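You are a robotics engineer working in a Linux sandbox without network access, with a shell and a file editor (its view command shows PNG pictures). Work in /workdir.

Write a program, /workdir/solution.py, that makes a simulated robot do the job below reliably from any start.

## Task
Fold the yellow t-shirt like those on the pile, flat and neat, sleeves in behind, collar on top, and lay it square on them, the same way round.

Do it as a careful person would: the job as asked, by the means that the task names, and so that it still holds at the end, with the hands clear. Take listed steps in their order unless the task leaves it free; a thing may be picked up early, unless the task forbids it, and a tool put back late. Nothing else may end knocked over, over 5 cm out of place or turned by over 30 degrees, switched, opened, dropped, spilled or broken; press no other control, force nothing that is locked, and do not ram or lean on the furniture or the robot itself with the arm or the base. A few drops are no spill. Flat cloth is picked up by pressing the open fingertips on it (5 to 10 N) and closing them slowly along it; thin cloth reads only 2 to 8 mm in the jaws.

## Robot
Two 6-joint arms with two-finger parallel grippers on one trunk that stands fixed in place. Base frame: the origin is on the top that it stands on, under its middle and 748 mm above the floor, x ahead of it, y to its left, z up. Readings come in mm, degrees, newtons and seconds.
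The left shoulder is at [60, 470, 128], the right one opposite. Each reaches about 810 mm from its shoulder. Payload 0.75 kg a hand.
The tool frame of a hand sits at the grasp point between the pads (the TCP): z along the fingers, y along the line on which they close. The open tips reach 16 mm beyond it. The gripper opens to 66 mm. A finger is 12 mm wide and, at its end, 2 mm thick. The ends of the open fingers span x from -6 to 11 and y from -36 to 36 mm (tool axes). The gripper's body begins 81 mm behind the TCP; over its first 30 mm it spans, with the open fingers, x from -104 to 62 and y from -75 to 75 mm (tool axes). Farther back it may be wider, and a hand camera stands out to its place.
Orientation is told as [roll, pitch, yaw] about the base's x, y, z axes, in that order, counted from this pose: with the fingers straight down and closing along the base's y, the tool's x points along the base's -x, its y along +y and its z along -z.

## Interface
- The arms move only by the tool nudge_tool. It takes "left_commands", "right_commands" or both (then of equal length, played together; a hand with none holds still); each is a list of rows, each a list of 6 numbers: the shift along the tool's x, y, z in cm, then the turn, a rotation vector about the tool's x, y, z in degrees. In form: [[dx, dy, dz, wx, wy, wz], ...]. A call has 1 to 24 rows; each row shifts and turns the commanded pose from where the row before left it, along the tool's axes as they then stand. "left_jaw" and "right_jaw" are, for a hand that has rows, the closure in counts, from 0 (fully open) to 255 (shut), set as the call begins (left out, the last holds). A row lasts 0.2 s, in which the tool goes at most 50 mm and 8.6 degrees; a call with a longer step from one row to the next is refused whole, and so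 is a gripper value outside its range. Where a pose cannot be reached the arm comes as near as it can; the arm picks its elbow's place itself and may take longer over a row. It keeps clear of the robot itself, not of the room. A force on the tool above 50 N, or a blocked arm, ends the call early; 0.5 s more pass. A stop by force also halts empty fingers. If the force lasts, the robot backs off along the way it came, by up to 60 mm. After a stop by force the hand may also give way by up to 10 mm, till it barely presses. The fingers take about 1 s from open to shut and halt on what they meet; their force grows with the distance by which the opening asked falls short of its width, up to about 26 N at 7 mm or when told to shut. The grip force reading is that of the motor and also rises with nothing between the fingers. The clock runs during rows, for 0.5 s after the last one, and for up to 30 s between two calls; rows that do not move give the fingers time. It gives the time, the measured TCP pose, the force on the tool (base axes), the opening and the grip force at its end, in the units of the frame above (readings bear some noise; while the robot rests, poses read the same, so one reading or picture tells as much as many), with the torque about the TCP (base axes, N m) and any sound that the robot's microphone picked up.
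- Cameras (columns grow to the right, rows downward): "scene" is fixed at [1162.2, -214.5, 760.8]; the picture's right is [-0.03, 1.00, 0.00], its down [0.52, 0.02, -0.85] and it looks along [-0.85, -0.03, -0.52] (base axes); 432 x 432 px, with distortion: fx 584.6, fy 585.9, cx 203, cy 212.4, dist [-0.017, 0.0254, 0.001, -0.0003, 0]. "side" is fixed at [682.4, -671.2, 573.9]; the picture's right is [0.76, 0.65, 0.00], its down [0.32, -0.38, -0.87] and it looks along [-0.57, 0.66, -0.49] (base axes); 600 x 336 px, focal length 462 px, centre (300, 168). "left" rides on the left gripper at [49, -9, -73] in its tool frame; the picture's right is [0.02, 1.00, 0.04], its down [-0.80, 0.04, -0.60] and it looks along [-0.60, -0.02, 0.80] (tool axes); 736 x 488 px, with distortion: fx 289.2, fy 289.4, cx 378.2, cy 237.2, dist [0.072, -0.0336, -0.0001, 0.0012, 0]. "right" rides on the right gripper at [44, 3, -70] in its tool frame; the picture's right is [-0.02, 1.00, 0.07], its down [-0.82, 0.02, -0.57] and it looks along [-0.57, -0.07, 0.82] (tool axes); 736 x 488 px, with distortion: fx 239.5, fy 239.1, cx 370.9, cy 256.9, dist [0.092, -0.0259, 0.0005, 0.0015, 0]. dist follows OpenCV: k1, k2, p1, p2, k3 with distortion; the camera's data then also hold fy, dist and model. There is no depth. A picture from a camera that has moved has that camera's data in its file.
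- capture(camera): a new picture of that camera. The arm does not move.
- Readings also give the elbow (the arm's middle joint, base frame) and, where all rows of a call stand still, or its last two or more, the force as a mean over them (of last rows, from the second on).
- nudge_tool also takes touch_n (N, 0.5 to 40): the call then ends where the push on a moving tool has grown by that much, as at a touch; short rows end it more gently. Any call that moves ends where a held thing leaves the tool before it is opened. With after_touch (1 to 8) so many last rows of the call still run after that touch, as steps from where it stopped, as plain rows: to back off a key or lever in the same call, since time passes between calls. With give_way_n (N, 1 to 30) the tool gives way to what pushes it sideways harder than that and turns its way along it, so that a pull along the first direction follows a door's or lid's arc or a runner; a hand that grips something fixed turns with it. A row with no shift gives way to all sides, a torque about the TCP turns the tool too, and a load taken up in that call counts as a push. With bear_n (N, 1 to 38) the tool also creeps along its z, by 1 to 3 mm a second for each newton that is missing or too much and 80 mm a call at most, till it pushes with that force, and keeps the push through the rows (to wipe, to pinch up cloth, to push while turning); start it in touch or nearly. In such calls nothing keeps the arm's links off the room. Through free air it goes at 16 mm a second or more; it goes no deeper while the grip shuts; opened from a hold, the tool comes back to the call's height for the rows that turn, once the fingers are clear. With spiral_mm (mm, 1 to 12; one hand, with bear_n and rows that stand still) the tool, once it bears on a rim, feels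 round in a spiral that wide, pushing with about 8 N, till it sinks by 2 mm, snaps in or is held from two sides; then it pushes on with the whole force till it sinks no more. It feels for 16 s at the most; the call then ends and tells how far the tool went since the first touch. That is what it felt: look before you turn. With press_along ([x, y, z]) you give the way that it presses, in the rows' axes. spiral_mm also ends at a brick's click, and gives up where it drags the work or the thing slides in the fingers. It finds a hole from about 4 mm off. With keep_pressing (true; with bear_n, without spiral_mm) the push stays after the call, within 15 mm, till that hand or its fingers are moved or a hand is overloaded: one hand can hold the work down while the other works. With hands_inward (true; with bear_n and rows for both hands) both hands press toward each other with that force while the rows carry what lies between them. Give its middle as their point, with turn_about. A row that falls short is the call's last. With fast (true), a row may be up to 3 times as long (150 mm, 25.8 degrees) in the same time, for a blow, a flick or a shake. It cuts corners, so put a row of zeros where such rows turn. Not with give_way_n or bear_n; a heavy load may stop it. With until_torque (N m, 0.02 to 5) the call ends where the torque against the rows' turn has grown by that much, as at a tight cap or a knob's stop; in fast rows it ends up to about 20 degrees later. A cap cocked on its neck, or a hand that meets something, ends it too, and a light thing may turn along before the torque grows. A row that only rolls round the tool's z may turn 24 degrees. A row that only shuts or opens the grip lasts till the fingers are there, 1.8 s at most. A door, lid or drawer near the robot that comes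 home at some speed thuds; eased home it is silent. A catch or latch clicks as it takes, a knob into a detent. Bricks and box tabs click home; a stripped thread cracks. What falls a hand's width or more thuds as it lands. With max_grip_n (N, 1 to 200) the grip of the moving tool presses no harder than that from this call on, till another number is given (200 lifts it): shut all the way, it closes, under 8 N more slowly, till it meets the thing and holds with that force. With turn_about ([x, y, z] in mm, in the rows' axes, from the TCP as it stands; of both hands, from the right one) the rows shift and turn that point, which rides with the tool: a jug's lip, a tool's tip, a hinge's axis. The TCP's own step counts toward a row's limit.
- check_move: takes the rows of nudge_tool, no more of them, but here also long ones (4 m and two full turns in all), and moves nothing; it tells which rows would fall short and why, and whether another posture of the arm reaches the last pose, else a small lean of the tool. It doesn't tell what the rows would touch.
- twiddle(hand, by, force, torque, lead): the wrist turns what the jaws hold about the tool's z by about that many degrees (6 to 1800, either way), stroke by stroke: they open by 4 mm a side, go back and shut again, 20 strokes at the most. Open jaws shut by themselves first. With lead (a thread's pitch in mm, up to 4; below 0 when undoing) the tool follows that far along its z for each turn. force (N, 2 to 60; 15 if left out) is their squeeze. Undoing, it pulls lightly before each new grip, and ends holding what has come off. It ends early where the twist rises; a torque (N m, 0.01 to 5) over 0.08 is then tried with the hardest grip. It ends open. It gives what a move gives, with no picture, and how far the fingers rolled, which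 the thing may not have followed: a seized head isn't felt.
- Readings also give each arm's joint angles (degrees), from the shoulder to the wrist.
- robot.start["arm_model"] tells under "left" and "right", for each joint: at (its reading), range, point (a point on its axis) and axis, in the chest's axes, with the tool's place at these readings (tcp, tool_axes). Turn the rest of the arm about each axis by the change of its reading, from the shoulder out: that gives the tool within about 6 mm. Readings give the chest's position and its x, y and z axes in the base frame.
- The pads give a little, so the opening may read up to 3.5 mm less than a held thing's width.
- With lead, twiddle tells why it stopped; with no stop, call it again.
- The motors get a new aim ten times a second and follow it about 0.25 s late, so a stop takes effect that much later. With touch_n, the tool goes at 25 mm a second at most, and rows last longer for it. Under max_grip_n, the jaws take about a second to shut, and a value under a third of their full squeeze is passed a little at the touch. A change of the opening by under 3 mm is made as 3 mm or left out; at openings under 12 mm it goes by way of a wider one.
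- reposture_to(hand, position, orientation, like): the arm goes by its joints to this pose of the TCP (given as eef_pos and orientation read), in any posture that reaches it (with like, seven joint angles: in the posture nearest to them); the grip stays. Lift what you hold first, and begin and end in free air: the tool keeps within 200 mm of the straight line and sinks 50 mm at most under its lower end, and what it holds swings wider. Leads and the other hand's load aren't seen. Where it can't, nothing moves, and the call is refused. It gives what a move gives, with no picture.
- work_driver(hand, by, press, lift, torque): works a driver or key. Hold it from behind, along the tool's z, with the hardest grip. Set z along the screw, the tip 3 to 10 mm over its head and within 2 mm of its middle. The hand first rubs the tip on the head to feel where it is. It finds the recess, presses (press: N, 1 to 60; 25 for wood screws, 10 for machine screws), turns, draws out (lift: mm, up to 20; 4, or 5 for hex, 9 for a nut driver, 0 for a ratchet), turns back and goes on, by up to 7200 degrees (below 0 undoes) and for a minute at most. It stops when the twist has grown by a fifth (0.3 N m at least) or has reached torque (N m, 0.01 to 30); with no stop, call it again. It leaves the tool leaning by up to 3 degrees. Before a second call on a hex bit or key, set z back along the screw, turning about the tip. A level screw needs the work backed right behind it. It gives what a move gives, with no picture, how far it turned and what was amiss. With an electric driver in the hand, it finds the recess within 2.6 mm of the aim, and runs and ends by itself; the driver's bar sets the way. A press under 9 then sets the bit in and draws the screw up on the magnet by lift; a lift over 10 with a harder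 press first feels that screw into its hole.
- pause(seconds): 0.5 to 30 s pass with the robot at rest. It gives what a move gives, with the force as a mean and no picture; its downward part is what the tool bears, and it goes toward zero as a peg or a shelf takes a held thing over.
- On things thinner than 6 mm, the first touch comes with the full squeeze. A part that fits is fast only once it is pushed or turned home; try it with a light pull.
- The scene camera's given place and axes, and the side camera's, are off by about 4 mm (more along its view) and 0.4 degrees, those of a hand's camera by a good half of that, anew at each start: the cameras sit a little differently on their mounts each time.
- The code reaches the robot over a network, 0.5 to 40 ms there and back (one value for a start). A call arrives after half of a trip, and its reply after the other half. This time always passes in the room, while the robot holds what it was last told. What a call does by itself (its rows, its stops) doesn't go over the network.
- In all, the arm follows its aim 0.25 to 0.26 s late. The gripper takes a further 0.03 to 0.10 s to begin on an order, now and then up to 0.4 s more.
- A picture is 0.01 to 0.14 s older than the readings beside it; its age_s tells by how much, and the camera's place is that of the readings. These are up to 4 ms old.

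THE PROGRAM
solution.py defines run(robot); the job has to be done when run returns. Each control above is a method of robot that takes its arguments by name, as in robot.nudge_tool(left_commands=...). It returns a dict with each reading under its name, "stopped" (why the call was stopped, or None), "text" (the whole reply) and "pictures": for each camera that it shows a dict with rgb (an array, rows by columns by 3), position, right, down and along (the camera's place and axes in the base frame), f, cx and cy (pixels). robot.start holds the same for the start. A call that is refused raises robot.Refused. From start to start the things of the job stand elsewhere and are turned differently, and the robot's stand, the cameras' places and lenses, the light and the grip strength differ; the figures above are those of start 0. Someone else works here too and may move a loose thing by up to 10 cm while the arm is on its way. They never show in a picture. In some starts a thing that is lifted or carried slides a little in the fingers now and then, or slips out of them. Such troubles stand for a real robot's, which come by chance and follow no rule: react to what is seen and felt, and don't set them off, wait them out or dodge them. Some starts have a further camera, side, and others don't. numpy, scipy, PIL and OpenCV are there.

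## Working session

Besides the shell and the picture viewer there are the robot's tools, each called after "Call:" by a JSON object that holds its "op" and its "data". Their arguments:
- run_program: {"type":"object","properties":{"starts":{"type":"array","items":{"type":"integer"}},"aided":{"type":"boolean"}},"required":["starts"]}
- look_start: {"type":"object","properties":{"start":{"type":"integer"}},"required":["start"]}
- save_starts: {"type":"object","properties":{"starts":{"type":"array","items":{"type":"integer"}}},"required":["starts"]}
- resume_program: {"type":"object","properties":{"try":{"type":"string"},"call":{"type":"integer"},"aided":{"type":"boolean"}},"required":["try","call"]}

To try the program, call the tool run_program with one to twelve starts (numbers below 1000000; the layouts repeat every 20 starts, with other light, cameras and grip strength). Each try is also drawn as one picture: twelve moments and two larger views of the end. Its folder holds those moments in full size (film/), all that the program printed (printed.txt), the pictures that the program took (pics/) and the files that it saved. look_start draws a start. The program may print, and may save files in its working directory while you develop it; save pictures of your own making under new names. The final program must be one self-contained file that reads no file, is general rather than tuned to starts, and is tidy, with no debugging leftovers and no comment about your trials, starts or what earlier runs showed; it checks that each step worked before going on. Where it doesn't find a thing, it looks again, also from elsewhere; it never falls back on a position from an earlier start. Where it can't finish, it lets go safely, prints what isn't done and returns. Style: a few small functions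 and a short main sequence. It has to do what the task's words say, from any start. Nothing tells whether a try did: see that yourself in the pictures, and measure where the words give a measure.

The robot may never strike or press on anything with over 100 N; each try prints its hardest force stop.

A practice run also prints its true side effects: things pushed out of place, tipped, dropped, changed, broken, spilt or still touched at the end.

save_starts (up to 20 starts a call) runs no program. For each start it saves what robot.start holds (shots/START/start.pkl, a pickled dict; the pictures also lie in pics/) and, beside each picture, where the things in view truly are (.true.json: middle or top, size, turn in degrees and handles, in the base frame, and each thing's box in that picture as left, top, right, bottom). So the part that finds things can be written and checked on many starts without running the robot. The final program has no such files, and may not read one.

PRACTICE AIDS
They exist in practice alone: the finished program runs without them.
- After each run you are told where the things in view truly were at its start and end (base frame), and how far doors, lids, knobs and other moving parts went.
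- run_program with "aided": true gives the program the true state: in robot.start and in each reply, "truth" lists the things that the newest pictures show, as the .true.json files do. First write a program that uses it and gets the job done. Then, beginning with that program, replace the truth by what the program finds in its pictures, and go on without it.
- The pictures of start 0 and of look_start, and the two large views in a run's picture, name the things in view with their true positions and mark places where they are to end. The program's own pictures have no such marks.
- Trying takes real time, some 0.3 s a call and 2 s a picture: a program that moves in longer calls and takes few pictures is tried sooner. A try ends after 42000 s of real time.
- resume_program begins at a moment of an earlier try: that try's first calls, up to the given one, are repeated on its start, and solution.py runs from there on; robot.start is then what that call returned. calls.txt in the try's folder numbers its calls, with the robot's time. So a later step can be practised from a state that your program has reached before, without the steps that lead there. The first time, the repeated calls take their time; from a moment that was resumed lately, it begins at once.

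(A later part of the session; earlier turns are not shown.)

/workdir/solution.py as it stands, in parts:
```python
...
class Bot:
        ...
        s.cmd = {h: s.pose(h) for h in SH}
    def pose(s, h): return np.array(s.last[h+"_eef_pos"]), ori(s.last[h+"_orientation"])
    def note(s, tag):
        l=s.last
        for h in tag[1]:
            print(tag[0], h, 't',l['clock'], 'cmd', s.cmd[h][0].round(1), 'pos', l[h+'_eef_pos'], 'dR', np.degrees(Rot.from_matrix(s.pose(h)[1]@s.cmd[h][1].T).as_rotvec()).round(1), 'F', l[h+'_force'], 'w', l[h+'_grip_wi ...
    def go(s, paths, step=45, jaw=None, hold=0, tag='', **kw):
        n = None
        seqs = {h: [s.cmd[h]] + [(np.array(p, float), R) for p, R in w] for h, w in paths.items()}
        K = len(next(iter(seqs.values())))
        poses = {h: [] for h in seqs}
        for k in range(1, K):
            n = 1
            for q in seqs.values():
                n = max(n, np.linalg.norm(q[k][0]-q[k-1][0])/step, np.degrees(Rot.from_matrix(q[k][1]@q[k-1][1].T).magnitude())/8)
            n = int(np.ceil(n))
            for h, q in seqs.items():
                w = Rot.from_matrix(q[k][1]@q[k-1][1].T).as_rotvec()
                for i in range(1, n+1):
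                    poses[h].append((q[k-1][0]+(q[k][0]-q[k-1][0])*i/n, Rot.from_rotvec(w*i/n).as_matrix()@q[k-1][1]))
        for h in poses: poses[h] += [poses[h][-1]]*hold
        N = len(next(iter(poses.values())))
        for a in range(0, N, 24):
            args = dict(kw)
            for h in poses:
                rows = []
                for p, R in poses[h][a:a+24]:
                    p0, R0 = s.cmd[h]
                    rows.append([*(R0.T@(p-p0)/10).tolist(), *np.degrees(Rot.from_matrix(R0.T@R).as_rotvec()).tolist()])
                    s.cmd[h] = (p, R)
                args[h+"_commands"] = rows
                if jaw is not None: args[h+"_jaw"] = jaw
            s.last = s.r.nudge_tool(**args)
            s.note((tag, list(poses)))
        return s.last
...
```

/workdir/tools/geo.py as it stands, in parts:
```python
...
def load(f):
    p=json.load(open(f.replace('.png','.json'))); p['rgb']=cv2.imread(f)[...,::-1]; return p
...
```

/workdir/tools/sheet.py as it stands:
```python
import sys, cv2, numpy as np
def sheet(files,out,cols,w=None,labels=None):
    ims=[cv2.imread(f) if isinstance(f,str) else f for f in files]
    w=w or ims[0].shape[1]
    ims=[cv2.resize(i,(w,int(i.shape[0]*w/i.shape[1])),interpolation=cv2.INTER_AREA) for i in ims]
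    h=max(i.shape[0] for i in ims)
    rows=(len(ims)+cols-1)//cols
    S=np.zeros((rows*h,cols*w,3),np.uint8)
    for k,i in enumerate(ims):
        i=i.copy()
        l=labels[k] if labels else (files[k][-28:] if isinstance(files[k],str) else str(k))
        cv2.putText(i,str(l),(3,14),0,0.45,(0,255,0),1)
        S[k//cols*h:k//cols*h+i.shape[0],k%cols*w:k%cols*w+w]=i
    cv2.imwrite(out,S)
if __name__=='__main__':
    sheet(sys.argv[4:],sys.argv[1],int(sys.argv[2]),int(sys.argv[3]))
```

View /workdir/view/a.png

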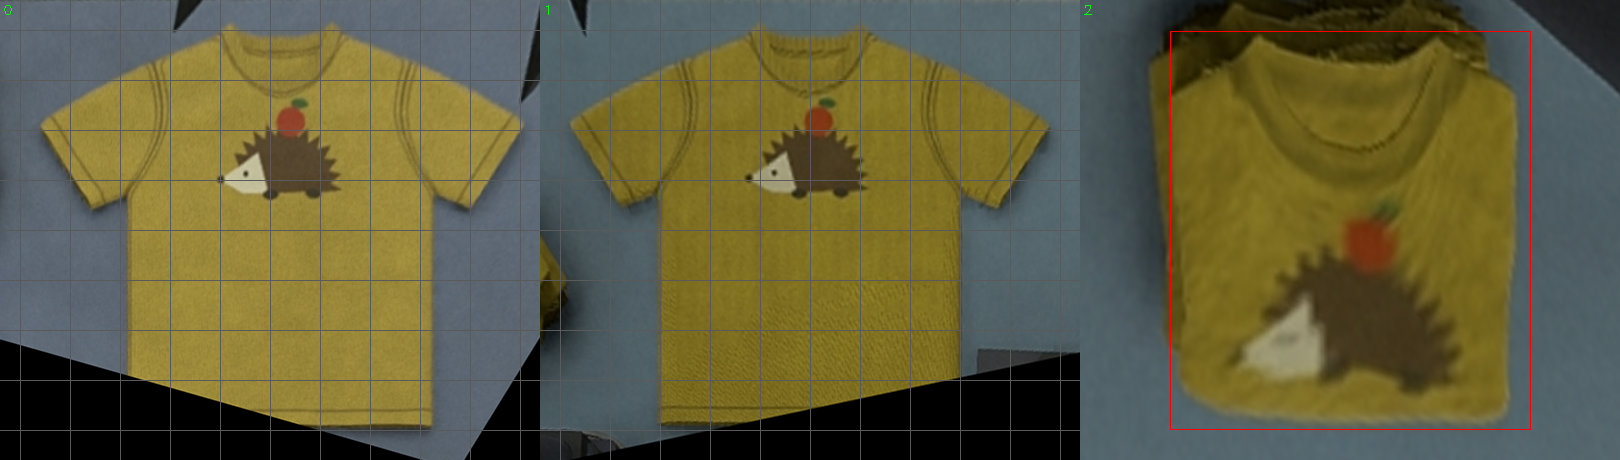

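```bash
cd /workdir; mkdir -p src; cat > src/motion.py <<'E'
import numpy as np
from scipy.spatial.transform import Rotation

HANDS = ("left", "right")
SHOULDER = {"left": np.array([60.0, 470.0, 128.0]), "right": np.array([60.0, -470.0, 128.0])}
UPPER_ARM, FOREARM, HAND, ELBOW_SET = 305.9, 300.0, 199.7, 11.3
TIP = np.array([2.5, 0.0, 16.0])
HAND_BALLS = np.array([[0, 0, -55, 25], [45, 0, -85, 22], [-78, 0, -102, 40], [0, 52, -100, 32],
                       [0, -52, -100, 32], [0, 0, -145, 42], [0, 0, -200, 42]], float)


def about(axis, degrees):
    """Rotation matrices about a base axis (0, 1, 2) for an array of angles."""
    a = np.radians(np.asarray(degrees, float))
    i, j = (axis + 1) % 3, (axis + 2) % 3
    m = np.zeros(a.shape + (3, 3))
    m[..., axis, axis] = 1
    m[..., i, i] = m[..., j, j] = np.cos(a)
    m[..., j, i], m[..., i, j] = np.sin(a), -np.sin(a)
    return m


def heading(degrees):
    return np.array([np.cos(np.radians(degrees)), np.sin(np.radians(degrees))])


def bearing(v):
    return np.degrees(np.arctan2(v[1], v[0]))


def wrap(degrees):
    return (degrees + 180) % 360 - 180


def attitude(yaw, tilt=0.0, roll=0.0):
    """Tool axes for a pinched ridge along yaw; the fingers point along it by tilt, to its left by roll."""
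    return about(2, yaw) @ about(0, roll) @ about(1, 180 - np.asarray(tilt, float))


def forward(hand, q):
    """Fingertip position and tool axes for six joint angles."""
    waist = about(2, q[0])
    forearm = waist @ about(1, q[1] + q[2])
    axes = forearm @ about(2, q[3]) @ about(1, q[4]) @ about(2, q[5])
    wrist = SHOULDER[hand] + UPPER_ARM * (waist @ about(1, q[1] + ELBOW_SET))[:, 2] + FOREARM * forearm[:, 2]
    return wrist + axes @ (TIP + [0, 0, HAND]), axes


def inverse(hand, tip, axes):
    """Joint angles, elbow and shoulder-to-wrist distance for fingertip poses."""
    w = tip - axes @ (TIP + [0, 0, HAND]) - SHOULDER[hand]
    span = np.linalg.norm(w, axis=-1)
    waist = np.degrees(np.arctan2(w[..., 1], w[..., 0]))
    line = np.degrees(np.arccos(w[..., 2] / span))

    def corner(near, far):
        return np.degrees(np.arccos(np.clip((near ** 2 + span ** 2 - far ** 2) / (2 * near * span), -1, 1)))

    upper, fore = line - corner(UPPER_ARM, FOREARM), line + corner(FOREARM, UPPER_ARM)
    m = np.swapaxes(about(2, waist) @ about(1, fore), -1, -2) @ axes
    wrist = np.degrees([np.arctan2(m[..., 1, 2], m[..., 0, 2]), np.arccos(np.clip(m[..., 2, 2], -1, 1)),
                        np.arctan2(m[..., 2, 1], -m[..., 2, 0])])
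    elbow = SHOULDER[hand] + UPPER_ARM * (about(2, waist) @ about(1, upper))[..., 2]
    return np.stack([waist, upper - ELBOW_SET, fore - upper + ELBOW_SET, *wrist], -1), elbow, span


def arm_balls(hand, tip, axes, elbow=None):
    """Centres and radii of balls that cover the hand and the forearm."""
    elbow = inverse(hand, tip, axes)[1] if elbow is None else elbow
    balls = np.asarray(tip)[..., None, :] + (HAND_BALLS[:, :3] - TIP) @ np.swapaxes(axes, -1, -2)
    wrist = balls[..., -1:, :]
    forearm = wrist + np.linspace(0.2, 1, 5)[:, None] * (elbow[..., None, :] - wrist)
    return np.concatenate([balls, forearm], -2), np.r_[HAND_BALLS[:, 3], 40, 36, 32, 40, 48]


def strain(hand, tip, axes, floor=0.0, obstacles=None):
    """By how much (mm or degrees) poses pass the arm's limits or come too near to anything; 0 is fine."""
    q, elbow, span = inverse(hand, tip, axes)
    balls, radii = arm_balls(hand, tip, axes, elbow)
    bottom = balls[..., 2] - radii
    mast = np.linalg.norm(balls[..., :2], axis=-1) - radii - np.interp(bottom, [50, 70, 140], [58, 40, 25])
    own = np.linalg.norm(balls[..., :7, :2] - SHOULDER[hand][:2], axis=-1) - radii[:7] - 95
    over = [span - 598, q[..., 1] - 67, -70 - q[..., 1], q[..., 2] - 172, abs(q[..., 3]) - 115,
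            14 - q[..., 4], q[..., 4] - 121, abs(q[..., 5]) - 168,
            floor + 10 - bottom.min(-1), 12 - mast.min(-1), -own.min(-1)]
    if obstacles is not None:
        gaps = np.linalg.norm(balls[..., None, :] - obstacles[0], axis=-1) - radii[:, None] - obstacles[1]
        over.append(8 - gaps.min((-1, -2)))
    return np.maximum(over, 0).sum(0)


LEAN_GRID = (np.arange(-45, 46, 15.0), np.arange(-45, 76, 7.5), np.arange(-75, 76, 7.5))


def lean_along(hand, tips, yaws, wishes, weights, floor=0.0, obstacles=None):
    """The smoothest (twist, tilt, roll) along a path that keeps near the wishes and within reach."""
    grid = np.stack(np.meshgrid(*LEAN_GRID, indexing="ij"), -1)
    turned = attitude(*np.moveaxis(grid, -1, 0))
    totals = []
    for k, (tip, yaw, wish, weight) in enumerate(zip(tips, yaws, wishes, weights)):
        cost = ((grid - wish) ** 2 * weight).sum(-1)
        cost += 3000 * strain(hand, tip, about(2, yaw) @ turned, floor, obstacles and obstacles[k])
        if totals:
            before = totals[-1]
            for axis, values in enumerate(LEAN_GRID):
                jump = 4 * (values[:, None] - values) ** 2
                before = np.moveaxis((np.moveaxis(before, axis, -1)[..., None, :] + jump).min(-1), -1, axis)
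            cost += before
        totals.append(cost.ravel().reshape(cost.shape))
    grid, leans = grid.reshape(-1, 3), []
    for total in totals[::-1]:
        jump = 4 * ((grid - leans[-1]) ** 2).sum(-1) if leans else 0
        leans.append(grid[np.argmin(total.ravel() + jump)])
    return np.array(leans[::-1])


class Arms:
    """Both arms, moved by absolute fingertip poses."""

    def __init__(self, robot):
        self.robot = robot
        self.readings = dict(robot.pause(seconds=0.5))
        self.aim = {hand: self.measured(hand) for hand in HANDS}

    def measured(self, hand):
        axes = Rotation.from_euler("xyz", self.readings[hand + "_orientation"], degrees=True).as_matrix() @ attitude(0)
        return np.array(self.readings[hand + "_eef_pos"]) + axes @ TIP, axes

    def width(self, hand):
        return self.readings[hand + "_grip_width"]

    def follow(self, paths, step=40.0, opening=None, rest=0):
        """Pass through the poses, all hands in step. Returns why it stopped, or None."""
        paths = {hand: [self.aim[hand], *path] for hand, path in paths.items()}
        poses = {hand: [] for hand in paths}
        for legs in zip(*(zip(path, path[1:]) for path in paths.values())):
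            turns = [Rotation.from_matrix(b[1] @ a[1].T).as_rotvec() for a, b in legs]
            count = int(np.ceil(max(1, *(np.linalg.norm(b[0] - a[0]) / step for a, b in legs),
                                    *(np.degrees(np.linalg.norm(turn)) / 8.4 for turn in turns))))
            for hand, (a, b), turn in zip(paths, legs, turns):
                poses[hand] += [(a[0] + f * (b[0] - a[0]), Rotation.from_rotvec(f * turn).as_matrix() @ a[1])
                                for f in np.arange(1, count + 1) / count]
        poses = {hand: path + path[-1:] * rest for hand, path in poses.items()}
        for first in range(0, max(map(len, poses.values())), 24):
            stopped = self.nudge({hand: path[first:first + 24] for hand, path in poses.items()}, opening)
            if stopped:
                return stopped

    def nudge(self, poses, opening):
        args = {}
        for hand, path in poses.items():
            args[hand + "_commands"] = [
                [*(r0.T @ (p1 - r1 @ TIP - p0 + r0 @ TIP) / 10).tolist(),
                 *Rotation.from_matrix(r0.T @ r1).as_rotvec(degrees=True).tolist()]
                for (p0, r0), (p1, r1) in zip([self.aim[hand], *path], path)]
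            self.aim[hand] = path[-1]
            if opening is not None:
                args[hand + "_jaw"] = int(round(255 * (1 - opening / 66)))
        self.readings.update(self.robot.nudge_tool(**args))
        stopped = self.readings["stopped"]
        log_move(self, poses) #DBG
        for hand in poses:
            if stopped or np.linalg.norm(self.measured(hand)[0] - self.aim[hand][0]) > 35:
                self.aim[hand] = self.measured(hand)
        return stopped

    def travel(self, goals, opening=None):
        """Free move with empty hands, straight in the joints."""
        ends = {hand: (inverse(hand, *self.aim[hand])[0], inverse(hand, *goal)[0]) for hand, goal in goals.items()}
        count = int(max(np.abs((b - a) * [2, 1.5, 1.5, 1, 1, 1]).max() for a, b in ends.values()) / 20) + 1
        paths = {hand: [forward(hand, a + (b - a) * f) for f in np.arange(1, count + 1) / count]
                 for hand, (a, b) in ends.items()}
        return self.follow(paths, 46, opening)
E
cat > src/dbg.py <<'E'
import time, pickle
T0=time.time()
def log_move(a, poses):
    l=a.readings
    for h in poses:
        p,R=a.measured(h)
        extra=[x for x in l['text'].split('\n') if 'short' in x or 'reach' in x or 'sound' in x or 'slid' in x]
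        print(f"[{time.time()-T0:.0f}] t{l['clock']} {h[0]} aim",a.aim[h][0].round(0),'err',(p-a.aim[h][0]).round(1),np.degrees(Rotation.from_matrix(R@a.aim[h][1].T).magnitude()).round(1),'F',l[h+'_force'],'w',l[h+'_grip_width'],l['stopped'] or '',*extra,flush=True)
def snap(robot,*cams):
    for c in cams: r=robot.capture(camera=c)
    for t in r.get('truth',[]):
        if t['name'].startswith('yellow'):
            print('   T',{k:v for k,v in t.items() if k not in('name','box')}); return t
E
cat > src/exp.py <<'E'
def xyz(p,z): return np.array([p[0],p[1],z],float)
def best_grasp(h,p,ridge,table,turn=0,obst=None,want=0):
    c=[]
    for yaw in (ridge,ridge+180):
        for t in LEAN_GRID[1]:
            if abs(t)>45: continue
            R=attitude(yaw,t)
            s=strain(h,xyz(p,table+5),R,table,obst)+strain(h,xyz(p,table+45),R,table,obst)
            q=inverse(h,xyz(p,table),R)[0]
            c.append((100*s+abs(t-want)+(10 if t<0 else 0)+0.3*abs(q[5]-turn/2),yaw,t))
    print(h,'grasp',np.round(min(c),1)); return min(c)[1:]
def pinch(a,pts,G,table,opening=36,depth=8):
    R={h:attitude(*G[h]) for h in pts}
    a.travel({h:(xyz(pts[h],table+45),R[h]) for h in pts},opening)
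    a.follow({h:[(xyz(pts[h],table+8.5*abs(np.sin(np.radians(G[h][1])))-depth),R[h])] for h in pts},step=12)
    snap(a.robot,*pts)
    a.follow({h:[a.aim[h]] for h in pts},opening=0)
    snap(a.robot,*pts)
def carry(a,G,keys,table,step=25,stops=()):
    # keys: (centre, angle of right->left line, height, lean direction angle, lean, weight)
    d=np.linalg.norm((a.aim['left'][0]-a.aim['right'][0])[:2]); ang0=keys[0][2]
    K=np.array(keys,float); S=[K[0]]; idx=[]
    for k0,k1 in zip(K,K[1:]):
        n=int(np.ceil((np.linalg.norm((k1-k0)[[0,1,3]])+abs(np.radians(k1[2]-k0[2]))*d/2)/45))
        S+=[k0+(k1-k0)*f/n for f in range(1,n+1)]; idx.append(len(S))
    S=np.array(S); paths={}; obst=None
    for h,sg in (('left',1),('right',-1)):
        tips=[xyz(s[:2]+sg*d/2*heading(s[2]),table+s[3]) for s in S]
        yaws=G[h][0]+S[:,2]-ang0
        side=np.sign(np.cos(np.radians(G[h][0]-ang0)))
        wish=[(0,G[h][1],side*s[4]) for s in S]; w=[(1,0.3,s[5]) for s in S]; w[0]=(50,50,50)
        L=lean_along(h,tips,yaws,wish,w,table,obst)
        paths[h]=[(p,attitude(y+l[0],l[1],l[2])) for p,y,l in zip(tips,yaws,L)]
        print(h,[tuple(int(x) for x in l) for l in L],'strain',max(strain(h,*p,table) for p in paths[h]))
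        obst=[arm_balls(h,*p) for p in paths[h]]
    f=1
    for e in [idx[i] for i in stops]+[len(S)]:
        a.follow({h:p[f:e] for h,p in paths.items()},step=step); f=e
        snap(a.robot,'side','scene')
def release(a,hands,opening=26):
    a.follow({h:[a.aim[h]] for h in hands},opening=opening)
    a.follow({h:[(a.aim[h][0]-35*a.aim[h][1][:,2],a.aim[h][1]),(a.aim[h][0]-35*a.aim[h][1][:,2]+[0,0,25],a.aim[h][1])] for h in hands},step=20)
LOOK={'left':(np.array([260,260,330.]),attitude(-80,5)),'right':(np.array([300,-480,330.]),attitude(85,0))}
def look(a):
    a.travel(LOOK,66); return snap(a.robot,'left','right','side','scene')
def frame(T):
    oc=np.array(T['own_corners'])[:,:2]; o=(oc[0]+oc[1])/2; return o,bearing(np.array(T['neck'][:2])-o)
def at(o,ang,al,s): return o+al*heading(ang)+s*heading(ang+90)
E
cat > /tmp/s.py <<'E'
def run(robot):
    a=Arms(robot); table=-5
    T=look(a); o,ang=frame(T)
    pts={'left':at(o,ang,18,85),'right':at(o,ang,358,85)}
    G={h:best_grasp(h,pts[h],ang,table,turn=-115) for h in pts}
    pinch(a,pts,G,table)
    A=-110; O=np.array([300,-185])-199*heading(A)
    m=lambda o,an,s: at(o,an,188,s)
    carry(a,G,[(*m(o,ang,85),ang+180,3,0,.1),(*m(o,ang,60),ang+180,80,0,.1),(*m(o,ang,0),ang+160,300,0,.1),(*m(O,A,-150),A+180,340,0,.1),(*m(O,A,-190),A+180,320,0,.1),(*m(O,A,-90),A+180,160,10,.1),(*m(O,A,40),A+180,30,40,.3),(*m(O,A,75),A+180,14,45,2)],table,stops=(1,3,4))
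    release(a,HANDS); look(a)
E
cat src/motion.py src/dbg.py src/exp.py /tmp/s.py > solution.py
cat > tools/fake.py <<'E'
import sys,pickle,json,numpy as np,importlib.util
from scipy.spatial.transform import Rotation
D=np.diag([-1.,1,-1])
class Fake:
    def __init__(s,n):
        s.start=pickle.load(open(f'/workdir/shots/{n}/start.pkl','rb')); s.r=dict(s.start); s.r['text']=''
        s.r['truth']=s.start['truth']=json.load(open(f'/workdir/shots/{n}/pics/000_side.true.json'))['things']
    def pause(s,seconds): return s.r
    def capture(s,camera): return s.r
    def nudge_tool(s,**k):
        for h in('left','right'):
            p=np.array(s.r[h+'_eef_pos']); R=Rotation.from_euler('xyz',s.r[h+'_orientation'],degrees=True).as_matrix()@D
            for r in k.get(h+'_commands',[]):
                assert np.linalg.norm(r[:3])<=5 and np.linalg.norm(r[3:])<=8.6,r
                p=p+R@r[:3]*10; R=R@Rotation.from_rotvec(r[3:],degrees=True).as_matrix(); n=len(k[h+'_commands'])
            s.r[h+'_eef_pos']=p; s.r[h+'_orientation']=Rotation.from_matrix(R@D).as_euler('xyz',degrees=True)
        s.r['clock']=round(s.r['clock']+.5+.2*n,1); return s.r
if __name__=='__main__':
    sys.path.insert(0,'/workdir'); import solution; solution.run(Fake(int(sys.argv[1])))
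E
python3 tools/fake.py 16 | grep -v "^   T"
```

```text
[0] t2.9 l aim [260. 260. 330.] err [ 0. -0.  0.] 0.0 F [-0.2, -0.4, -0.8] w 66.1 
[0] t2.9 r aim [ 300. -480.  330.] err [0. 0. 0.] 0.0 F [-0.3, -0.5, 0.0] w 66.1 
left grasp [681.    5.1  -7.5]
right grasp [ 24.7 185.1   0. ]
[0] t6.2 l aim [ 101. -120.   40.] err [-0.  0.  0.] 0.0 F [-0.2, -0.4, -0.8] w 66.1 
[0] t6.2 r aim [440. -90.  40.] err [-0.  0. -0.] 0.0 F [-0.3, -0.5, 0.0] w 66.1 
[0] t7.7 l aim [ 101. -120.  -12.] err [-0.  0.  0.] 0.0 F [-0.2, -0.4, -0.8] w 66.1 
[0] t7.7 r aim [440. -90. -13.] err [-0.  0. -0.] 0.0 F [-0.3, -0.5, 0.0] w 66.1 
[0] t8.4 l aim [ 101. -120.  -12.] err [-0.  0.  0.] 0.0 F [-0.2, -0.4, -0.8] w 66.1 
[0] t8.4 r aim [440. -90. -13.] err [-0.  0. -0.] 0.0 F [-0.3, -0.5, 0.0] w 66.1 
left [(0, -7, 0), (0, -7, -7), (0, -7, -15), (0, -7, -15), (0, -7, -22), (0, -7, -22), (0, -7, -30), (0, -7, -30), (0, 0, -37), (0, 7, -37), (0, 7, -30), (0, 7, -30), (0, 7, -22), (0, 7, -22), (0, 7, -15), (0, 7, -7), (0, 7, 0), (0, 7, 0), (0, 7, 7), (0, 7, 7), (0, 7, 0), (0, 7, 0), (0, 7, -7), (0, 7, -7), (0, 7, -7), (0, 7, -7), (0, 7, -7), (0, 7, -7), (0, 15, -15), (0, 22, -15), (0, 30, -15), (15, 37, -22)] strain 0.0
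right [(0, 0, 0), (0, 0, 0), (0, 0, 0), (0, 0, 0), (0, 0, 0), (0, 0, 0), (0, 0, 0), (0, 0, 0), (0, 0, 0), (0, 0, 0), (0, 0, 0), (0, 0, 0), (0, 0, 0), (0, 0, 0), (0, 0, 0), (0, 0, 0), (0, 0, 0), (0, 0, 0), (0, 0, 0), (0, 0, 0), (0, 0, 0), (0, 0, 0), (0, 0, 7), (0, 0, 7), (0, 0, 7), (0, 0, 7), (0, 0, 15), (0, 0, 22), (0, 0, 30), (0, 0, 37), (0, 0, 37), (0, 0, 37)] strain 0.0
[1] t12.7 l aim [ 114. -146.  295.] err [-0. -0.  0.] 0.0 F [-0.2, -0.4, -0.8] w 66.1 
[1] t12.7 r aim [ 442. -233.  295.] err [ 0. -0. -0.] 0.0 F [-0.3, -0.5, 0.0] w 66.1 
[1] t17.6 l aim [183.  50. 315.] err [-0. -0.  0.] 0.0 F [-0.2, -0.4, -0.8] w 66.1 
[1] t17.6 r aim [  67. -269.  315.] err [-0. -0. -0.] 0.0 F [-0.3, -0.5, 0.0] w 66.1 
[1] t20.1 l aim [277.  16. 155.] err [0. 0. 0.] 0.0 F [-0.2, -0.4, -0.8] w 66.1 
[1] t20.1 r aim [ 161. -304.  155.] err [ 0. -0. -0.] 0.0 F [-0.3, -0.5, 0.0] w 66.1 
[1] t23.2 l aim [432. -41.   9.] err [0. 0. 0.] 0.0 F [-0.2, -0.4, -0.8] w 66.1 
[1] t23.2 r aim [ 316. -360.    9.] err [ 0. -0. -0.] 0.0 F [-0.3, -0.5, 0.0] w 66.1 
[1] t23.9 l aim [432. -41.   9.] err [0. 0. 0.] 0.0 F [-0.2, -0.4, -0.8] w 66.1 
[1] t23.9 r aim [ 316. -360.    9.] err [ 0. -0. -0.] 0.0 F [-0.3, -0.5, 0.0] w 66.1 
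[1] t25.2 l aim [445. -20.  60.] err [0. 0. 0.] 0.0 F [-0.2, -0.4, -0.8] w 66.1 
[1] t25.2 r aim [ 336. -367.   62.] err [ 0. -0. -0.] 0.0 F [-0.3, -0.5, 0.0] w 66.1 
[1] t28.1 l aim [260. 260. 330.] err [0. 0. 0.] 0.0 F [-0.2, -0.4, -0.8] w 66.1 
[1] t28.1 r aim [ 300. -480.  330.] err [ 0. -0. -0.] 0.0 F [-0.3, -0.5, 0.0] w 66.1 
```

```bash
cd /workdir; sed -i 's/table=-5$/table=robot.start["truth"][0]["own_corners"][0][2]-2/' solution.py; grep -n "table=robot" solution.py
```

```text
236:    a=Arms(robot); table=robot.start["truth"][0]["own_corners"][0][2]-2
```

Call:
{"op": "run_program", "data": {"starts": [16,14], "aided": true}}

```text
start 16: the program ran to its end; ended at 41 s after 32 calls; force stops 0; side effects: none; picture: runs/005_start16/film.png
truly, at the start (base frame, mm): yellow t-shirt middle [295.0, -188.0, -3.0], its own corners (two of the hem, then the upper outer ends) [[77.0, -56.0, -3.0], [104.0, -356.0, -2.0], [416.0, -409.0, -2.0], [375.0, 50.0, -2.0]], the middle of its top edge [474.0, -172.0, -3.0], 100% lying open; folded yellow t-shirt middle [182.0, 197.0, 46.0], turned 120.0 degrees; folded yellow t-shirt middle [185.0, 192.0, 25.0], turned 121.0 degrees; folded yellow t-shirt middle [187.0, 198.0, 5.0], turned 119.0 degrees
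truly, at the end (base frame, mm): yellow t-shirt middle [286.0, -181.0, 1.0], its own corners (two of the hem, then the upper outer ends) [[411.0, -13.0, -3.0], [251.0, 48.0, -3.0], [66.0, -211.0, 2.0], [236.0, -264.0, -3.0]], the middle of its top edge [239.0, -350.0, -3.0], 76% lying open; folded yellow t-shirt middle [182.0, 197.0, 46.0], turned 120.0 degrees; folded yellow t-shirt middle [185.0, 192.0, 25.0], turned 121.0 degrees; folded yellow t-shirt middle [187.0, 198.0, 5.0], turned 119.0 degrees
, [96.0, -142.0, 281.0]], 'top_z': 304.0, 'own_corners': [[101.0, -144.0, 216.0], [101.0, -153.0, 58.0], [386.0, -268.0, -2.0], [411.0, -205.0, 167.0]], 'lies_open': 0.15, 'neck': [470.0, -235.0, 216.0]}
[115] t24.9 l aim [183.  50. 315.] err [  3.5  -3.3 -11.5] 2.1 F [2.4, -6.8, 5.8] w 3.0 
[115] t24.9 r aim [  67. -269.  315.] err [-1.4 -1.7  1.6] 0.9 F [-0.2, -0.3, 2.1] w 3.0 
   T {'centre': [107.0, -133.0, 208.0], 'corners': [[36.0, -305.0, 291.0], [43.0, -314.0, 193.0], [200.0, 50.0, 259.0], [166.0, 61.0, 107.0]], 'top_z': 327.0, 'own_corners': [[198.0, 51.0, 248.0], [171.0, 59.0, 85.0], [47.0, -222.0, 13.0], [75.0, -238.0, 189.0]], 'lies_open': 0.14, 'neck': [52.0, -300.0, 242.0]}
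[128] t27.5 l aim [277.  16. 155.] err [ 2.5  1.8 -0.3] 1.2 F [-1.2, 0.1, 0.5] w 3.0 
[128] t27.5 r aim [ 161. -304.  155.] err [0.7 0.8 2.2] 0.9 F [0.0, 0.0, 2.4] w 3.0 
   T {'centre': [206.0, -158.0, 68.0], 'corners': [[62.0, -214.0, -1.0], [164.0, -342.0, 42.0], [303.0, 23.0, 3.0], [228.0, 48.0, -3.0]], 'top_z': 168.0, 'own_corners': [[299.0, 25.0, 101.0], [239.0, 44.0, -3.0], [62.0, -214.0, -1.0], [188.0, -269.0, 31.0]], 'lies_open': 0.31, 'neck': [154.0, -328.0, 83.0]}
[145] t30.6 l aim [432. -41.   9.] err [1.1 1.3 0.1] 1.4 F [0.6, -1.0, 0.5] w 3.0 
[145] t30.6 r aim [ 316. -360.    9.] err [-1.2  3.9  1.2] 0.3 F [-3.1, 0.0, -0.2] w 3.0 
   T {'centre': [287.0, -180.0, 3.0], 'corners': [[67.0, -210.0, 2.0], [307.0, -374.0, 9.0], [447.0, -30.0, -1.0], [251.0, 48.0, -3.0]], 'top_z': 26.0, 'own_corners': [[412.0, -14.0, -3.0], [251.0, 48.0, -3.0], [67.0, -210.0, 2.0], [236.0, -264.0, -3.0]], 'lies_open': 0.75, 'neck': [239.0, -350.0, -3.0]}
[170] t36.2 l aim [432. -41.   9.] err [ 0.9  1.6 -3.8] 1.3 F [-6.5, 4.8, 0.6] w 26.2 
[170] t36.2 r aim [ 316. -360.    9.] err [-0.9  3.3  1.3] 0.3 F [-4.1, -0.1, 1.5] w 26.2 
[175] t37.5 l aim [445. -20.  60.] err [  0.5   4.  -25.3] 2.7 F [0.0, -0.3, -2.4] w 26.2 
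[175] t37.5 r aim [ 336. -367.   62.] err [-1.5  2.9 -5.5] 1.3 F [0.4, -0.2, -2.1] w 26.2 
[177] t40.4 l aim [260. 260. 330.] err [ 1.2 -3.3 -1.3] 0.4 F [2.2, -1.9, 2.8] w 66.1 
[177] t40.4 r aim [ 300. -480.  330.] err [ 1.7  1.4 -4.5] 1.0 F [0.3, -0.2, -1.7] w 66.1 
   T {'centre': [286.0, -181.0, 1.0], 'corners': [[66.0, -211.0, 2.0], [319.0, -370.0, 7.0], [450.0, -30.0, -3.0], [251.0, 48.0, -3.0]], 'top_z': 19.0, 'own_corners': [[411.0, -13.0, -3.0], [251.0, 48.0, -3.0], [66.0, -211.0, 2.0], [236.0, -264.0, -3.0]], 'lies_open': 0.76, 'neck': [239.0, -350.0, -3.0]}

start 14: the program ran to its end; ended at 37 s after 32 calls; force stops 0; side effects: none; picture: runs/005_start14/film.png
truly, at the start (base frame, mm): yellow t-shirt middle [292.0, -193.0, -1.0], its own corners (two of the hem, then the upper outer ends) [[83.0, -48.0, -1.0], [91.0, -349.0, 0.0], [400.0, -420.0, 0.0], [387.0, 40.0, 0.0]], the middle of its top edge [472.0, -187.0, -1.0], 100% lying open; folded yellow t-shirt middle [355.0, 187.0, 48.0], turned 90.0 degrees; folded yellow t-shirt middle [353.0, 183.0, 27.0], turned 92.0 degrees; folded yellow t-shirt middle [359.0, 189.0, 7.0], turned 89.0 degrees
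truly, at the end (base frame, mm): yellow t-shirt middle [297.0, -184.0, 4.0], its own corners (two of the hem, then the upper outer ends) [[419.0, -5.0, -1.0], [233.0, 42.0, 4.0], [78.0, -229.0, 3.0], [258.0, -272.0, -2.0]], the middle of its top edge [280.0, -364.0, 0.0], 78% lying open; folded yellow t-shirt middle [355.0, 187.0, 48.0], turned 90.0 degrees; folded yellow t-shirt middle [353.0, 183.0, 27.0], turned 92.0 degrees; folded yellow t-shirt middle [359.0, 189.0, 7.0], turned 89.0 degrees
3.0], [102.0, -127.0, 239.0]], 'top_z': 301.0, 'own_corners': [[100.0, -129.0, 228.0], [106.0, -149.0, 53.0], [380.0, -284.0, 3.0], [399.0, -216.0, 157.0]], 'lies_open': 0.15, 'neck': [466.0, -257.0, 221.0]}
[106] t25.4 l aim [183.  50. 317.] err [ -1.5  -6.5 -11.5] 1.8 F [2.2, -8.4, 4.0] w 3.1 
[106] t25.4 r aim [  67. -269.  317.] err [-1.4 -0.1 -0.4] 1.0 F [0.8, 0.9, 2.4] w 3.2 
   T {'centre': [109.0, -131.0, 217.0], 'corners': [[45.0, -316.0, 205.0], [45.0, -316.0, 205.0], [198.0, 59.0, 298.0], [148.0, 63.0, 99.0]], 'top_z': 330.0, 'own_corners': [[196.0, 61.0, 263.0], [151.0, 62.0, 88.0], [37.0, -221.0, 27.0], [98.0, -232.0, 189.0]], 'lies_open': 0.19, 'neck': [57.0, -303.0, 253.0]}
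[118] t27.9 l aim [277.  16. 157.] err [-1.8 -0.2 -0.2] 0.8 F [-1.3, -1.2, 1.7] w 3.1 
[118] t27.9 r aim [ 161. -304.  157.] err [ 0.4 -0.5  2.5] 0.7 F [0.7, 0.8, 0.6] w 3.2 
   T {'centre': [210.0, -160.0, 76.0], 'corners': [[78.0, -218.0, 3.0], [158.0, -350.0, 54.0], [297.0, 23.0, 15.0], [228.0, 38.0, 1.0]], 'top_z': 175.0, 'own_corners': [[292.0, 33.0, 113.0], [228.0, 38.0, 1.0], [78.0, -218.0, 3.0], [200.0, -262.0, 35.0]], 'lies_open': 0.27, 'neck': [149.0, -329.0, 97.0]}
[137] t31.1 l aim [432. -41.  11.] err [-1.8 -1.  -0.4] 0.8 F [-3.5, 2.8, 4.1] w 3.1 
[137] t31.1 r aim [ 316. -360.   11.] err [-0.7  0.5  0.1] 0.5 F [-2.3, -0.4, 1.1] w 3.1 
   T {'centre': [291.0, -188.0, 5.0], 'corners': [[77.0, -223.0, 3.0], [293.0, -389.0, 9.0], [438.0, -29.0, -1.0], [234.0, 38.0, 1.0]], 'top_z': 29.0, 'own_corners': [[407.0, -16.0, -1.0], [234.0, 38.0, 1.0], [77.0, -223.0, 3.0], [254.0, -276.0, -2.0]], 'lies_open': 0.73, 'neck': [262.0, -366.0, 12.0]}
[144] t32.3 l aim [432. -41.  11.] err [-2.8 -3.   1.9] 0.4 F [-5.5, 3.4, 8.1] w 25.3 
[144] t32.3 r aim [ 316. -360.   11.] err [-0.9  0.5 -0.2] 0.5 F [-3.8, -0.3, 1.6] w 26.1 
[150] t33.6 l aim [445. -20.  62.] err [ -1.2   4.1 -26.4] 2.5 F [-0.4, -0.5, -3.2] w 26.1 
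[150] t33.6 r aim [ 336. -367.   64.] err [-3.6 -0.7 -7.3] 1.1 F [-0.3, -0.3, -2.3] w 26.1 
[151] t36.5 l aim [260. 260. 330.] err [ 1.9 -3.1 -2.5] 0.4 F [2.1, -2.2, 2.8] w 66.0 
[151] t36.5 r aim [ 300. -480.  330.] err [-0.3  2.2 -5.1] 0.6 F [0.2, 0.2, -1.3] w 66.0 
   T {'centre': [297.0, -184.0, 4.0], 'corners': [[78.0, -229.0, 3.0], [352.0, -373.0, 12.0], [450.0, -17.0, 9.0], [233.0, 42.0, 4.0]], 'top_z': 21.0, 'own_corners': [[419.0, -5.0, -1.0], [233.0, 42.0, 4.0], [78.0, -229.0, 3.0], [258.0, -272.0, -2.0]], 'lies_open': 0.78, 'neck': [280.0, -364.0, 0.0]}
```

```bash
cd /workdir; for d in $(ls -d runs/* | tail -2); do echo $d; grep "^\[" $d/printed.txt | cut -c1-220; done
```

```text
runs/005_start14
[2] t4.6 l aim [260. 260. 330.] err [ 0.  -1.7 -6.5] 1.5 F [-0.9, -0.3, -2.1] w 66.0 
[2] t4.6 r aim [ 300. -480.  330.] err [ 3.4  0.7 -0.1] 0.2 F [3.6, 0.3, 1.7] w 66.0 
[6] t8.0 l aim [ 102. -113.   42.] err [-1.4  2.1 -9.1] 1.6 F [-0.5, 8.3, -1.4] w 36.0 
[6] t8.0 r aim [ 442. -103.   42.] err [-2.3 -4.1 -1. ] 0.6 F [-4.3, -3.4, 0.6] w 36.0 
[11] t9.5 l aim [ 102. -113.  -10.] err [ 1.7 -2.   8.2] 1.2 F [-0.8, -2.9, 16.1] w 36.3 
[11] t9.5 r aim [ 442. -103.  -11.] err [3.4 0.9 9.9] 0.8 F [-2.0, -1.7, 14.4] w 36.3 
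[50] t15.1 l aim [ 102. -113.  -10.] err [ 3.6 -3.   8.4] 1.6 F [-0.5, -5.7, 16.5] w 3.3 
[50] t15.1 r aim [ 442. -103.  -11.] err [ 6.8 -0.6  9.9] 1.4 F [-1.4, -3.1, 12.0] w 5.4 
[81] t20.3 l aim [ 114. -140.  297.] err [  2.   -4.4 -24.1] 2.8 F [2.2, -10.4, 3.2] w 3.2 
[81] t20.3 r aim [ 436. -246.  297.] err [  1.7   2.8 -11.1] 1.6 F [0.1, -0.1, -2.1] w 3.2 
[106] t25.4 l aim [183.  50. 317.] err [ -1.5  -6.5 -11.5] 1.8 F [2.2, -8.4, 4.0] w 3.1 
[106] t25.4 r aim [  67. -269.  317.] err [-1.4 -0.1 -0.4] 1.0 F [0.8, 0.9, 2.4] w 3.2 
[118] t27.9 l aim [277.  16. 157.] err [-1.8 -0.2 -0.2] 0.8 F [-1.3, -1.2, 1.7] w 3.1 
[118] t27.9 r aim [ 161. -304.  157.] err [ 0.4 -0.5  2.5] 0.7 F [0.7, 0.8, 0.6] w 3.2 
[137] t31.1 l aim [432. -41.  11.] err [-1.8 -1.  -0.4] 0.8 F [-3.5, 2.8, 4.1] w 3.1 
[137] t31.1 r aim [ 316. -360.   11.] err [-0.7  0.5  0.1] 0.5 F [-2.3, -0.4, 1.1] w 3.1 
[144] t32.3 l aim [432. -41.  11.] err [-2.8 -3.   1.9] 0.4 F [-5.5, 3.4, 8.1] w 25.3 
[144] t32.3 r aim [ 316. -360.   11.] err [-0.9  0.5 -0.2] 0.5 F [-3.8, -0.3, 1.6] w 26.1 
[150] t33.6 l aim [445. -20.  62.] err [ -1.2   4.1 -26.4] 2.5 F [-0.4, -0.5, -3.2] w 26.1 
[150] t33.6 r aim [ 336. -367.   64.] err [-3.6 -0.7 -7.3] 1.1 F [-0.3, -0.3, -2.3] w 26.1 
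[151] t36.5 l aim [260. 260. 330.] err [ 1.9 -3.1 -2.5] 0.4 F [2.1, -2.2, 2.8] w 66.0 
[151] t36.5 r aim [ 300. -480.  330.] err [-0.3  2.2 -5.1] 0.6 F [0.2, 0.2, -1.3] w 66.0 
runs/005_start16
[2] t4.0 l aim [260. 260. 330.] err [  2.5   0.  -10. ] 1.3 F [0.6, -1.1, -1.5] w 66.1 
[2] t4.0 r aim [ 300. -480.  330.] err [-0.2 -0.6 -6.5] 0.8 F [0.4, 0.0, -1.9] w 66.1 
[6] t7.6 l aim [ 101. -120.   40.] err [ 0.9  2.1 -6.9] 1.7 F [-0.3, 2.0, 1.8] w 36.1 
[6] t7.6 r aim [440. -90.  40.] err [ 0.9  4.1 -1. ] 0.6 F [-3.4, -4.4, 0.2] w 36.1 
[11] t9.2 l aim [ 101. -120.  -12.] err [ 2.4 -1.3 12.1] 1.1 F [-0.2, -1.3, 18.2] w 36.5 
[11] t9.2 r aim [440. -90. -13.] err [2.3 4.3 9. ] 0.7 F [-2.0, -0.4, 12.8] w 36.1 
[54] t14.7 l aim [ 101. -120.  -12.] err [ 3.6 -2.6 11.6] 1.3 F [-0.2, -2.0, 15.7] w 6.1 
[54] t14.7 r aim [440. -90. -13.] err [4.8 1.7 8.4] 0.7 F [-1.8, -1.8, 9.2] w 3.0 
[88] t19.9 l aim [ 114. -146.  295.] err [  2.6  -2.4 -22.2] 2.3 F [-0.4, 3.1, -3.8] w 3.4 
[88] t19.9 r aim [ 442. -233.  295.] err [ 0.   3.4 -3.5] 1.1 F [-4.0, -2.6, -3.3] w 3.0 
[115] t24.9 l aim [183.  50. 315.] err [  3.5  -3.3 -11.5] 2.1 F [2.4, -6.8, 5.8] w 3.0 
[115] t24.9 r aim [  67. -269.  315.] err [-1.4 -1.7  1.6] 0.9 F [-0.2, -0.3, 2.1] w 3.0 
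[128] t27.5 l aim [277.  16. 155.] err [ 2.5  1.8 -0.3] 1.2 F [-1.2, 0.1, 0.5] w 3.0 
[128] t27.5 r aim [ 161. -304.  155.] err [0.7 0.8 2.2] 0.9 F [0.0, 0.0, 2.4] w 3.0 
[145] t30.6 l aim [432. -41.   9.] err [1.1 1.3 0.1] 1.4 F [0.6, -1.0, 0.5] w 3.0 
[145] t30.6 r aim [ 316. -360.    9.] err [-1.2  3.9  1.2] 0.3 F [-3.1, 0.0, -0.2] w 3.0 
[170] t36.2 l aim [432. -41.   9.] err [ 0.9  1.6 -3.8] 1.3 F [-6.5, 4.8, 0.6] w 26.2 
[170] t36.2 r aim [ 316. -360.    9.] err [-0.9  3.3  1.3] 0.3 F [-4.1, -0.1, 1.5] w 26.2 
[175] t37.5 l aim [445. -20.  60.] err [  0.5   4.  -25.3] 2.7 F [0.0, -0.3, -2.4] w 26.2 
[175] t37.5 r aim [ 336. -367.   62.] err [-1.5  2.9 -5.5] 1.3 F [0.4, -0.2, -2.1] w 26.2 
[177] t40.4 l aim [260. 260. 330.] err [ 1.2 -3.3 -1.3] 0.4 F [2.2, -1.9, 2.8] w 66.1 
[177] t40.4 r aim [ 300. -480.  330.] err [ 1.7  1.4 -4.5] 1.0 F [0.3, -0.2, -1.7] w 66.1 
```

```bash
cd /workdir; d=runs/005_start16; e=runs/005_start14; ls $d/pics/*.png | xargs -n1 basename | tr '\n' ' '; python3 tools/sheet.py view/a.png 3 520 $(ls $d/pics/*side.png | tail -4) $(ls $d/pics/*right.png | tail -1) $(ls $d/pics/*left.png | tail -1) $(ls $e/pics/*side.png | tail -1) $(ls $e/pics/*right.png | tail -1) $(ls $e/pics/*left.png | tail -1)
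```

```text
000_left.png 000_right.png 000_scene.png 000_side.png 003_left.png 004_right.png 005_side.png 006_scene.png 010_left.png 011_right.png 014_left.png 015_right.png 018_side.png 019_scene.png 021_side.png 022_scene.png 024_side.png 025_scene.png 027_side.png 028_scene.png 033_left.png 034_right.png 035_side.png 036_scene.png 
```

View /workdir/view/a.png

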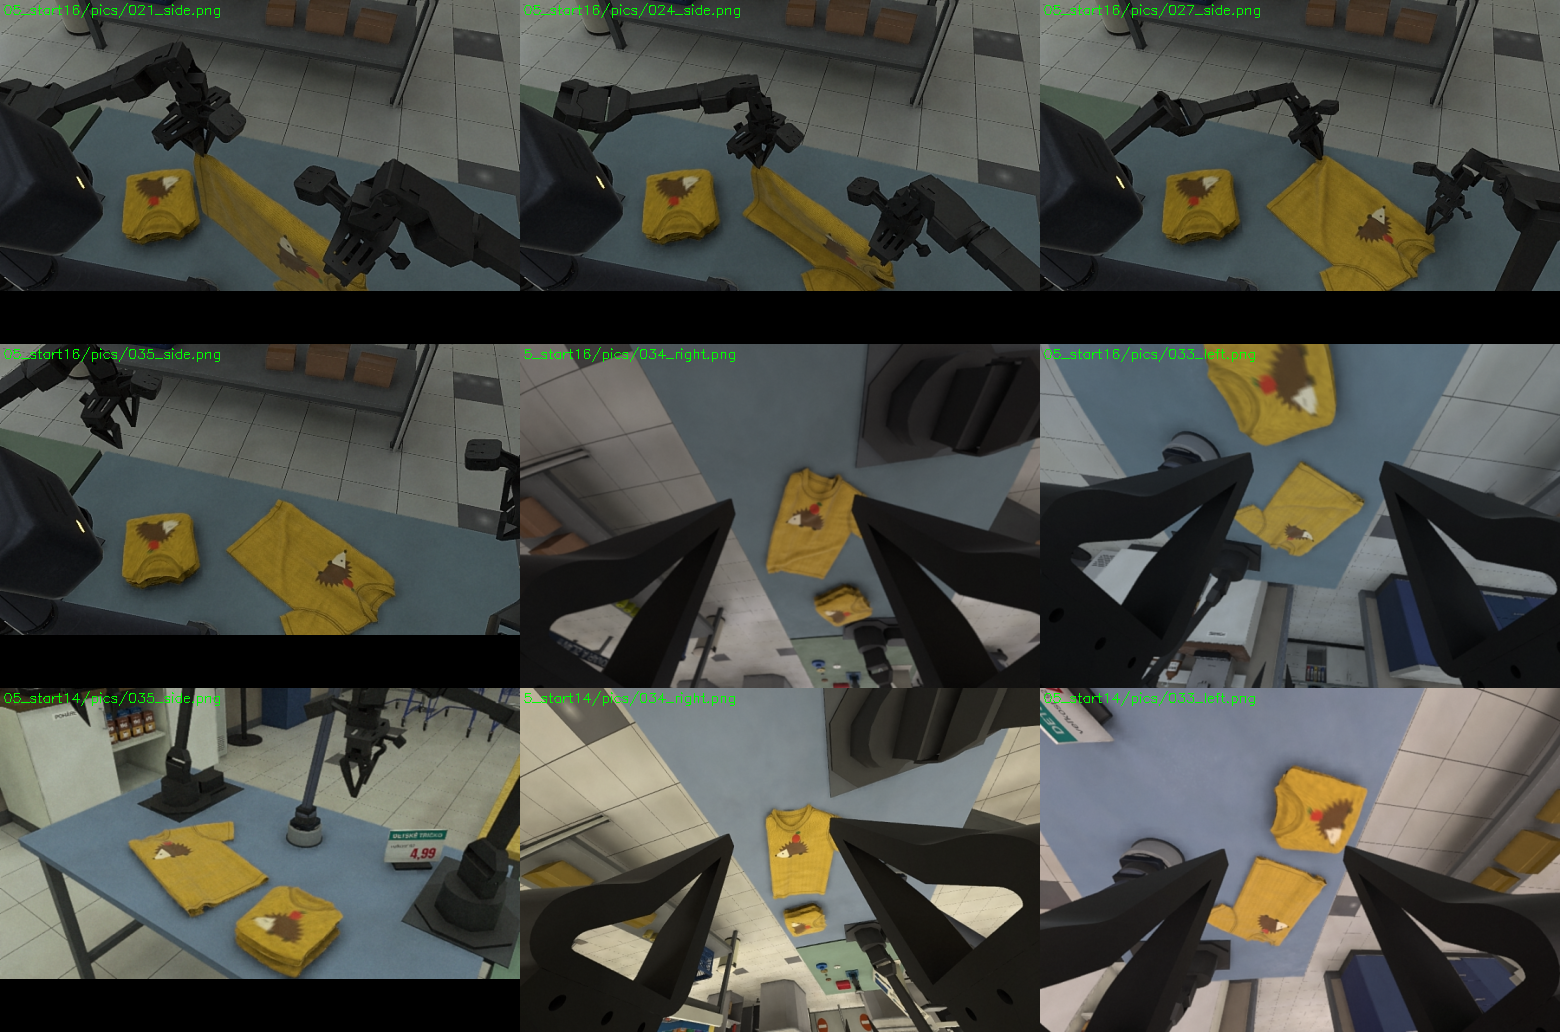

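```bash
cd /workdir; python3 - <<'E'
s=open('src/dbg.py').read()
s=s.replace("T0=time.time()","T0=time.time()\ndef dbg(*a,**k):\n    with open('log.txt','a') as f: print(*a,file=f)").replace("        print(f","        dbg(f").replace("print('   T'","dbg('   T'")
open('src/dbg.py','w').write(s)
s=open('src/exp.py').read().replace("print(","dbg(")
s=s.replace("'right':(np.array([300,-480,330.]),attitude(85,0))","'right':(np.array([270,-240,300.]),attitude(55,-12))").replace("(np.array([260,260,330.]),attitude(-80,5))","(np.array([270,220,300.]),attitude(-60,-8))")
open('src/exp.py','w').write(s)
E
cat > /tmp/s.py <<'E'
def run(robot):
    a=Arms(robot); table=robot.start["truth"][0]["own_corners"][0][2]-2
    T=look(a); o,ang=frame(T)
    P=[t for t in robot.capture(camera='left')['truth'] if t['name'].startswith('folded')][0]
    pts={'left':at(o,ang,18,85),'right':at(o,ang,358,85)}
    G={h:best_grasp(h,pts[h],ang,table,turn=-115) for h in pts}
    pinch(a,pts,G,table,depth=5)
    A=-120; O=np.array([285,-180])-199*heading(A)
    m=lambda o,an,s: at(o,an,188,s)
    carry(a,G,[(*m(o,ang,85),ang+180,3,0,.1),(*m(o,ang,60),ang+180,80,0,.1),(*m(o,ang,0),ang+160,300,0,.1),(*m(O,A,-170),A+180,340,0,.1),(*m(O,A,-215),A+180,310,0,.1),(*m(O,A,-110),A+180,150,10,.1),(*m(O,A,30),A+180,25,40,.3),(*m(O,A,75),A+180,14,45,2)],table,step=35)
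    release(a,HANDS); T=look(a)
    pts={'left':at(O,A,18,-83),'right':at(O,A,358,-83)}
    G={h:best_grasp(h,pts[h],A,table) for h in pts}
    pinch(a,pts,G,table,depth=5)
    carry(a,G,[(*m(O,A,-83),A+180,3,0,.1),(*m(O,A,-65),A+180,50,0,.1),(*m(O,A,45),A+180,155,0,.1),(*m(O,A,5),A+180,115,-10,.1),(*m(O,A,-50),A+180,35,-40,.3),(*m(O,A,-73),A+180,15,-45,2)],table,stops=(1,))
    release(a,HANDS); T=look(a)
    pts={'left':at(O,A,205,-72),'right':at(O,A,205,72)}
    G={'left':(A+90,30),'right':(A-90,30)}
    dbg([strain(h,xyz(pts[h],table),attitude(*G[h]),table) for h in G])
    pinch(a,pts,G,table,opening=44,depth=5)
    Ap=P['yaw']-270; c=np.array(P['centre'][:2]); zt=P['foot_top_z'][1]-table
    n=lambda s: c-s*heading(Ap)
    carry(a,G,[(*at(O,A,205,0),A-90,3,0,.1),(*at(O,A,205,0),A-90,230,0,.1),(*at(O,A,150,0),A-100,zt+215,0,.1),(*n(-115),Ap-90,zt+205,0,.1),(*n(-30),Ap-90,zt+105,15,.1),(*n(55),Ap-90,zt+28,45,.3),(*n(85),Ap-90,zt+20,50,2)],table,stops=(0,2,3))
    release(a,HANDS); T=look(a)
E
cat src/motion.py src/dbg.py src/exp.py /tmp/s.py > solution.py; for s in 16 14 6 4; do rm -f log.txt; python3 tools/fake.py $s; grep -v "^   T\|^\[.\]" log.txt | sed 's/\[(.*), (/(/' | tr '\n' ';'; echo; done
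```

```text
left grasp [681.    5.1  -7.5];right grasp [ 24.7 185.1   0. ];left (30, 45, -30)] strain 0.0;right (0, 0, 37)] strain 0.0;left grasp [  17.4 -120.     0. ];right grasp [ 2.7 60.   0. ];left (0, 0, 37)] strain 0.0;right (0, 0, -37)] strain 0.0;[np.float64(0.0), np.float64(0.0)];left (0, 22, -45)] strain 0.0;right (-15, 60, 37)] strain 0.0;
left grasp [17.5  1.7  7.5];right grasp [ 24.1 181.7   0. ];left (15, 52, -15)] strain 0.0;right (0, 0, 37)] strain 0.0;left grasp [  17.4 -120.     0. ];right grasp [ 2.7 60.   0. ];left (0, 0, 37)] strain 0.0;right (0, 0, -37)] strain 0.0;[np.float64(0.0), np.float64(0.0)];left (0, 30, -45)] strain 0.0;right (0, 60, 30)] strain 0.0;
left grasp [862.6   3.1   7.5];right grasp [ 24.6 183.1   0. ];left (15, 52, -15)] strain 0.3414856631574139;right (0, 0, 37)] strain 0.0;left grasp [  17.4 -120.     0. ];right grasp [ 2.7 60.   0. ];left (0, 0, 37)] strain 0.0;right (0, 0, -37)] strain 0.0;[np.float64(0.0), np.float64(0.0)];left (0, 30, -45)] strain 0.0;right (0, 30, 45)] strain 0.0;
left grasp [9.5 3.4 0. ];right grasp [ 24.2 183.4   0. ];left (15, 52, -15)] strain 0.0;right (0, 0, 37)] strain 0.0;left grasp [  17.4 -120.     0. ];right grasp [ 2.7 60.   0. ];left (0, 0, 37)] strain 0.0;right (0, 0, -37)] strain 0.0;[np.float64(0.0), np.float64(0.0)];left (0, 30, -45)] strain 0.0;right (0, 30, 45)] strain 0.0;
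```

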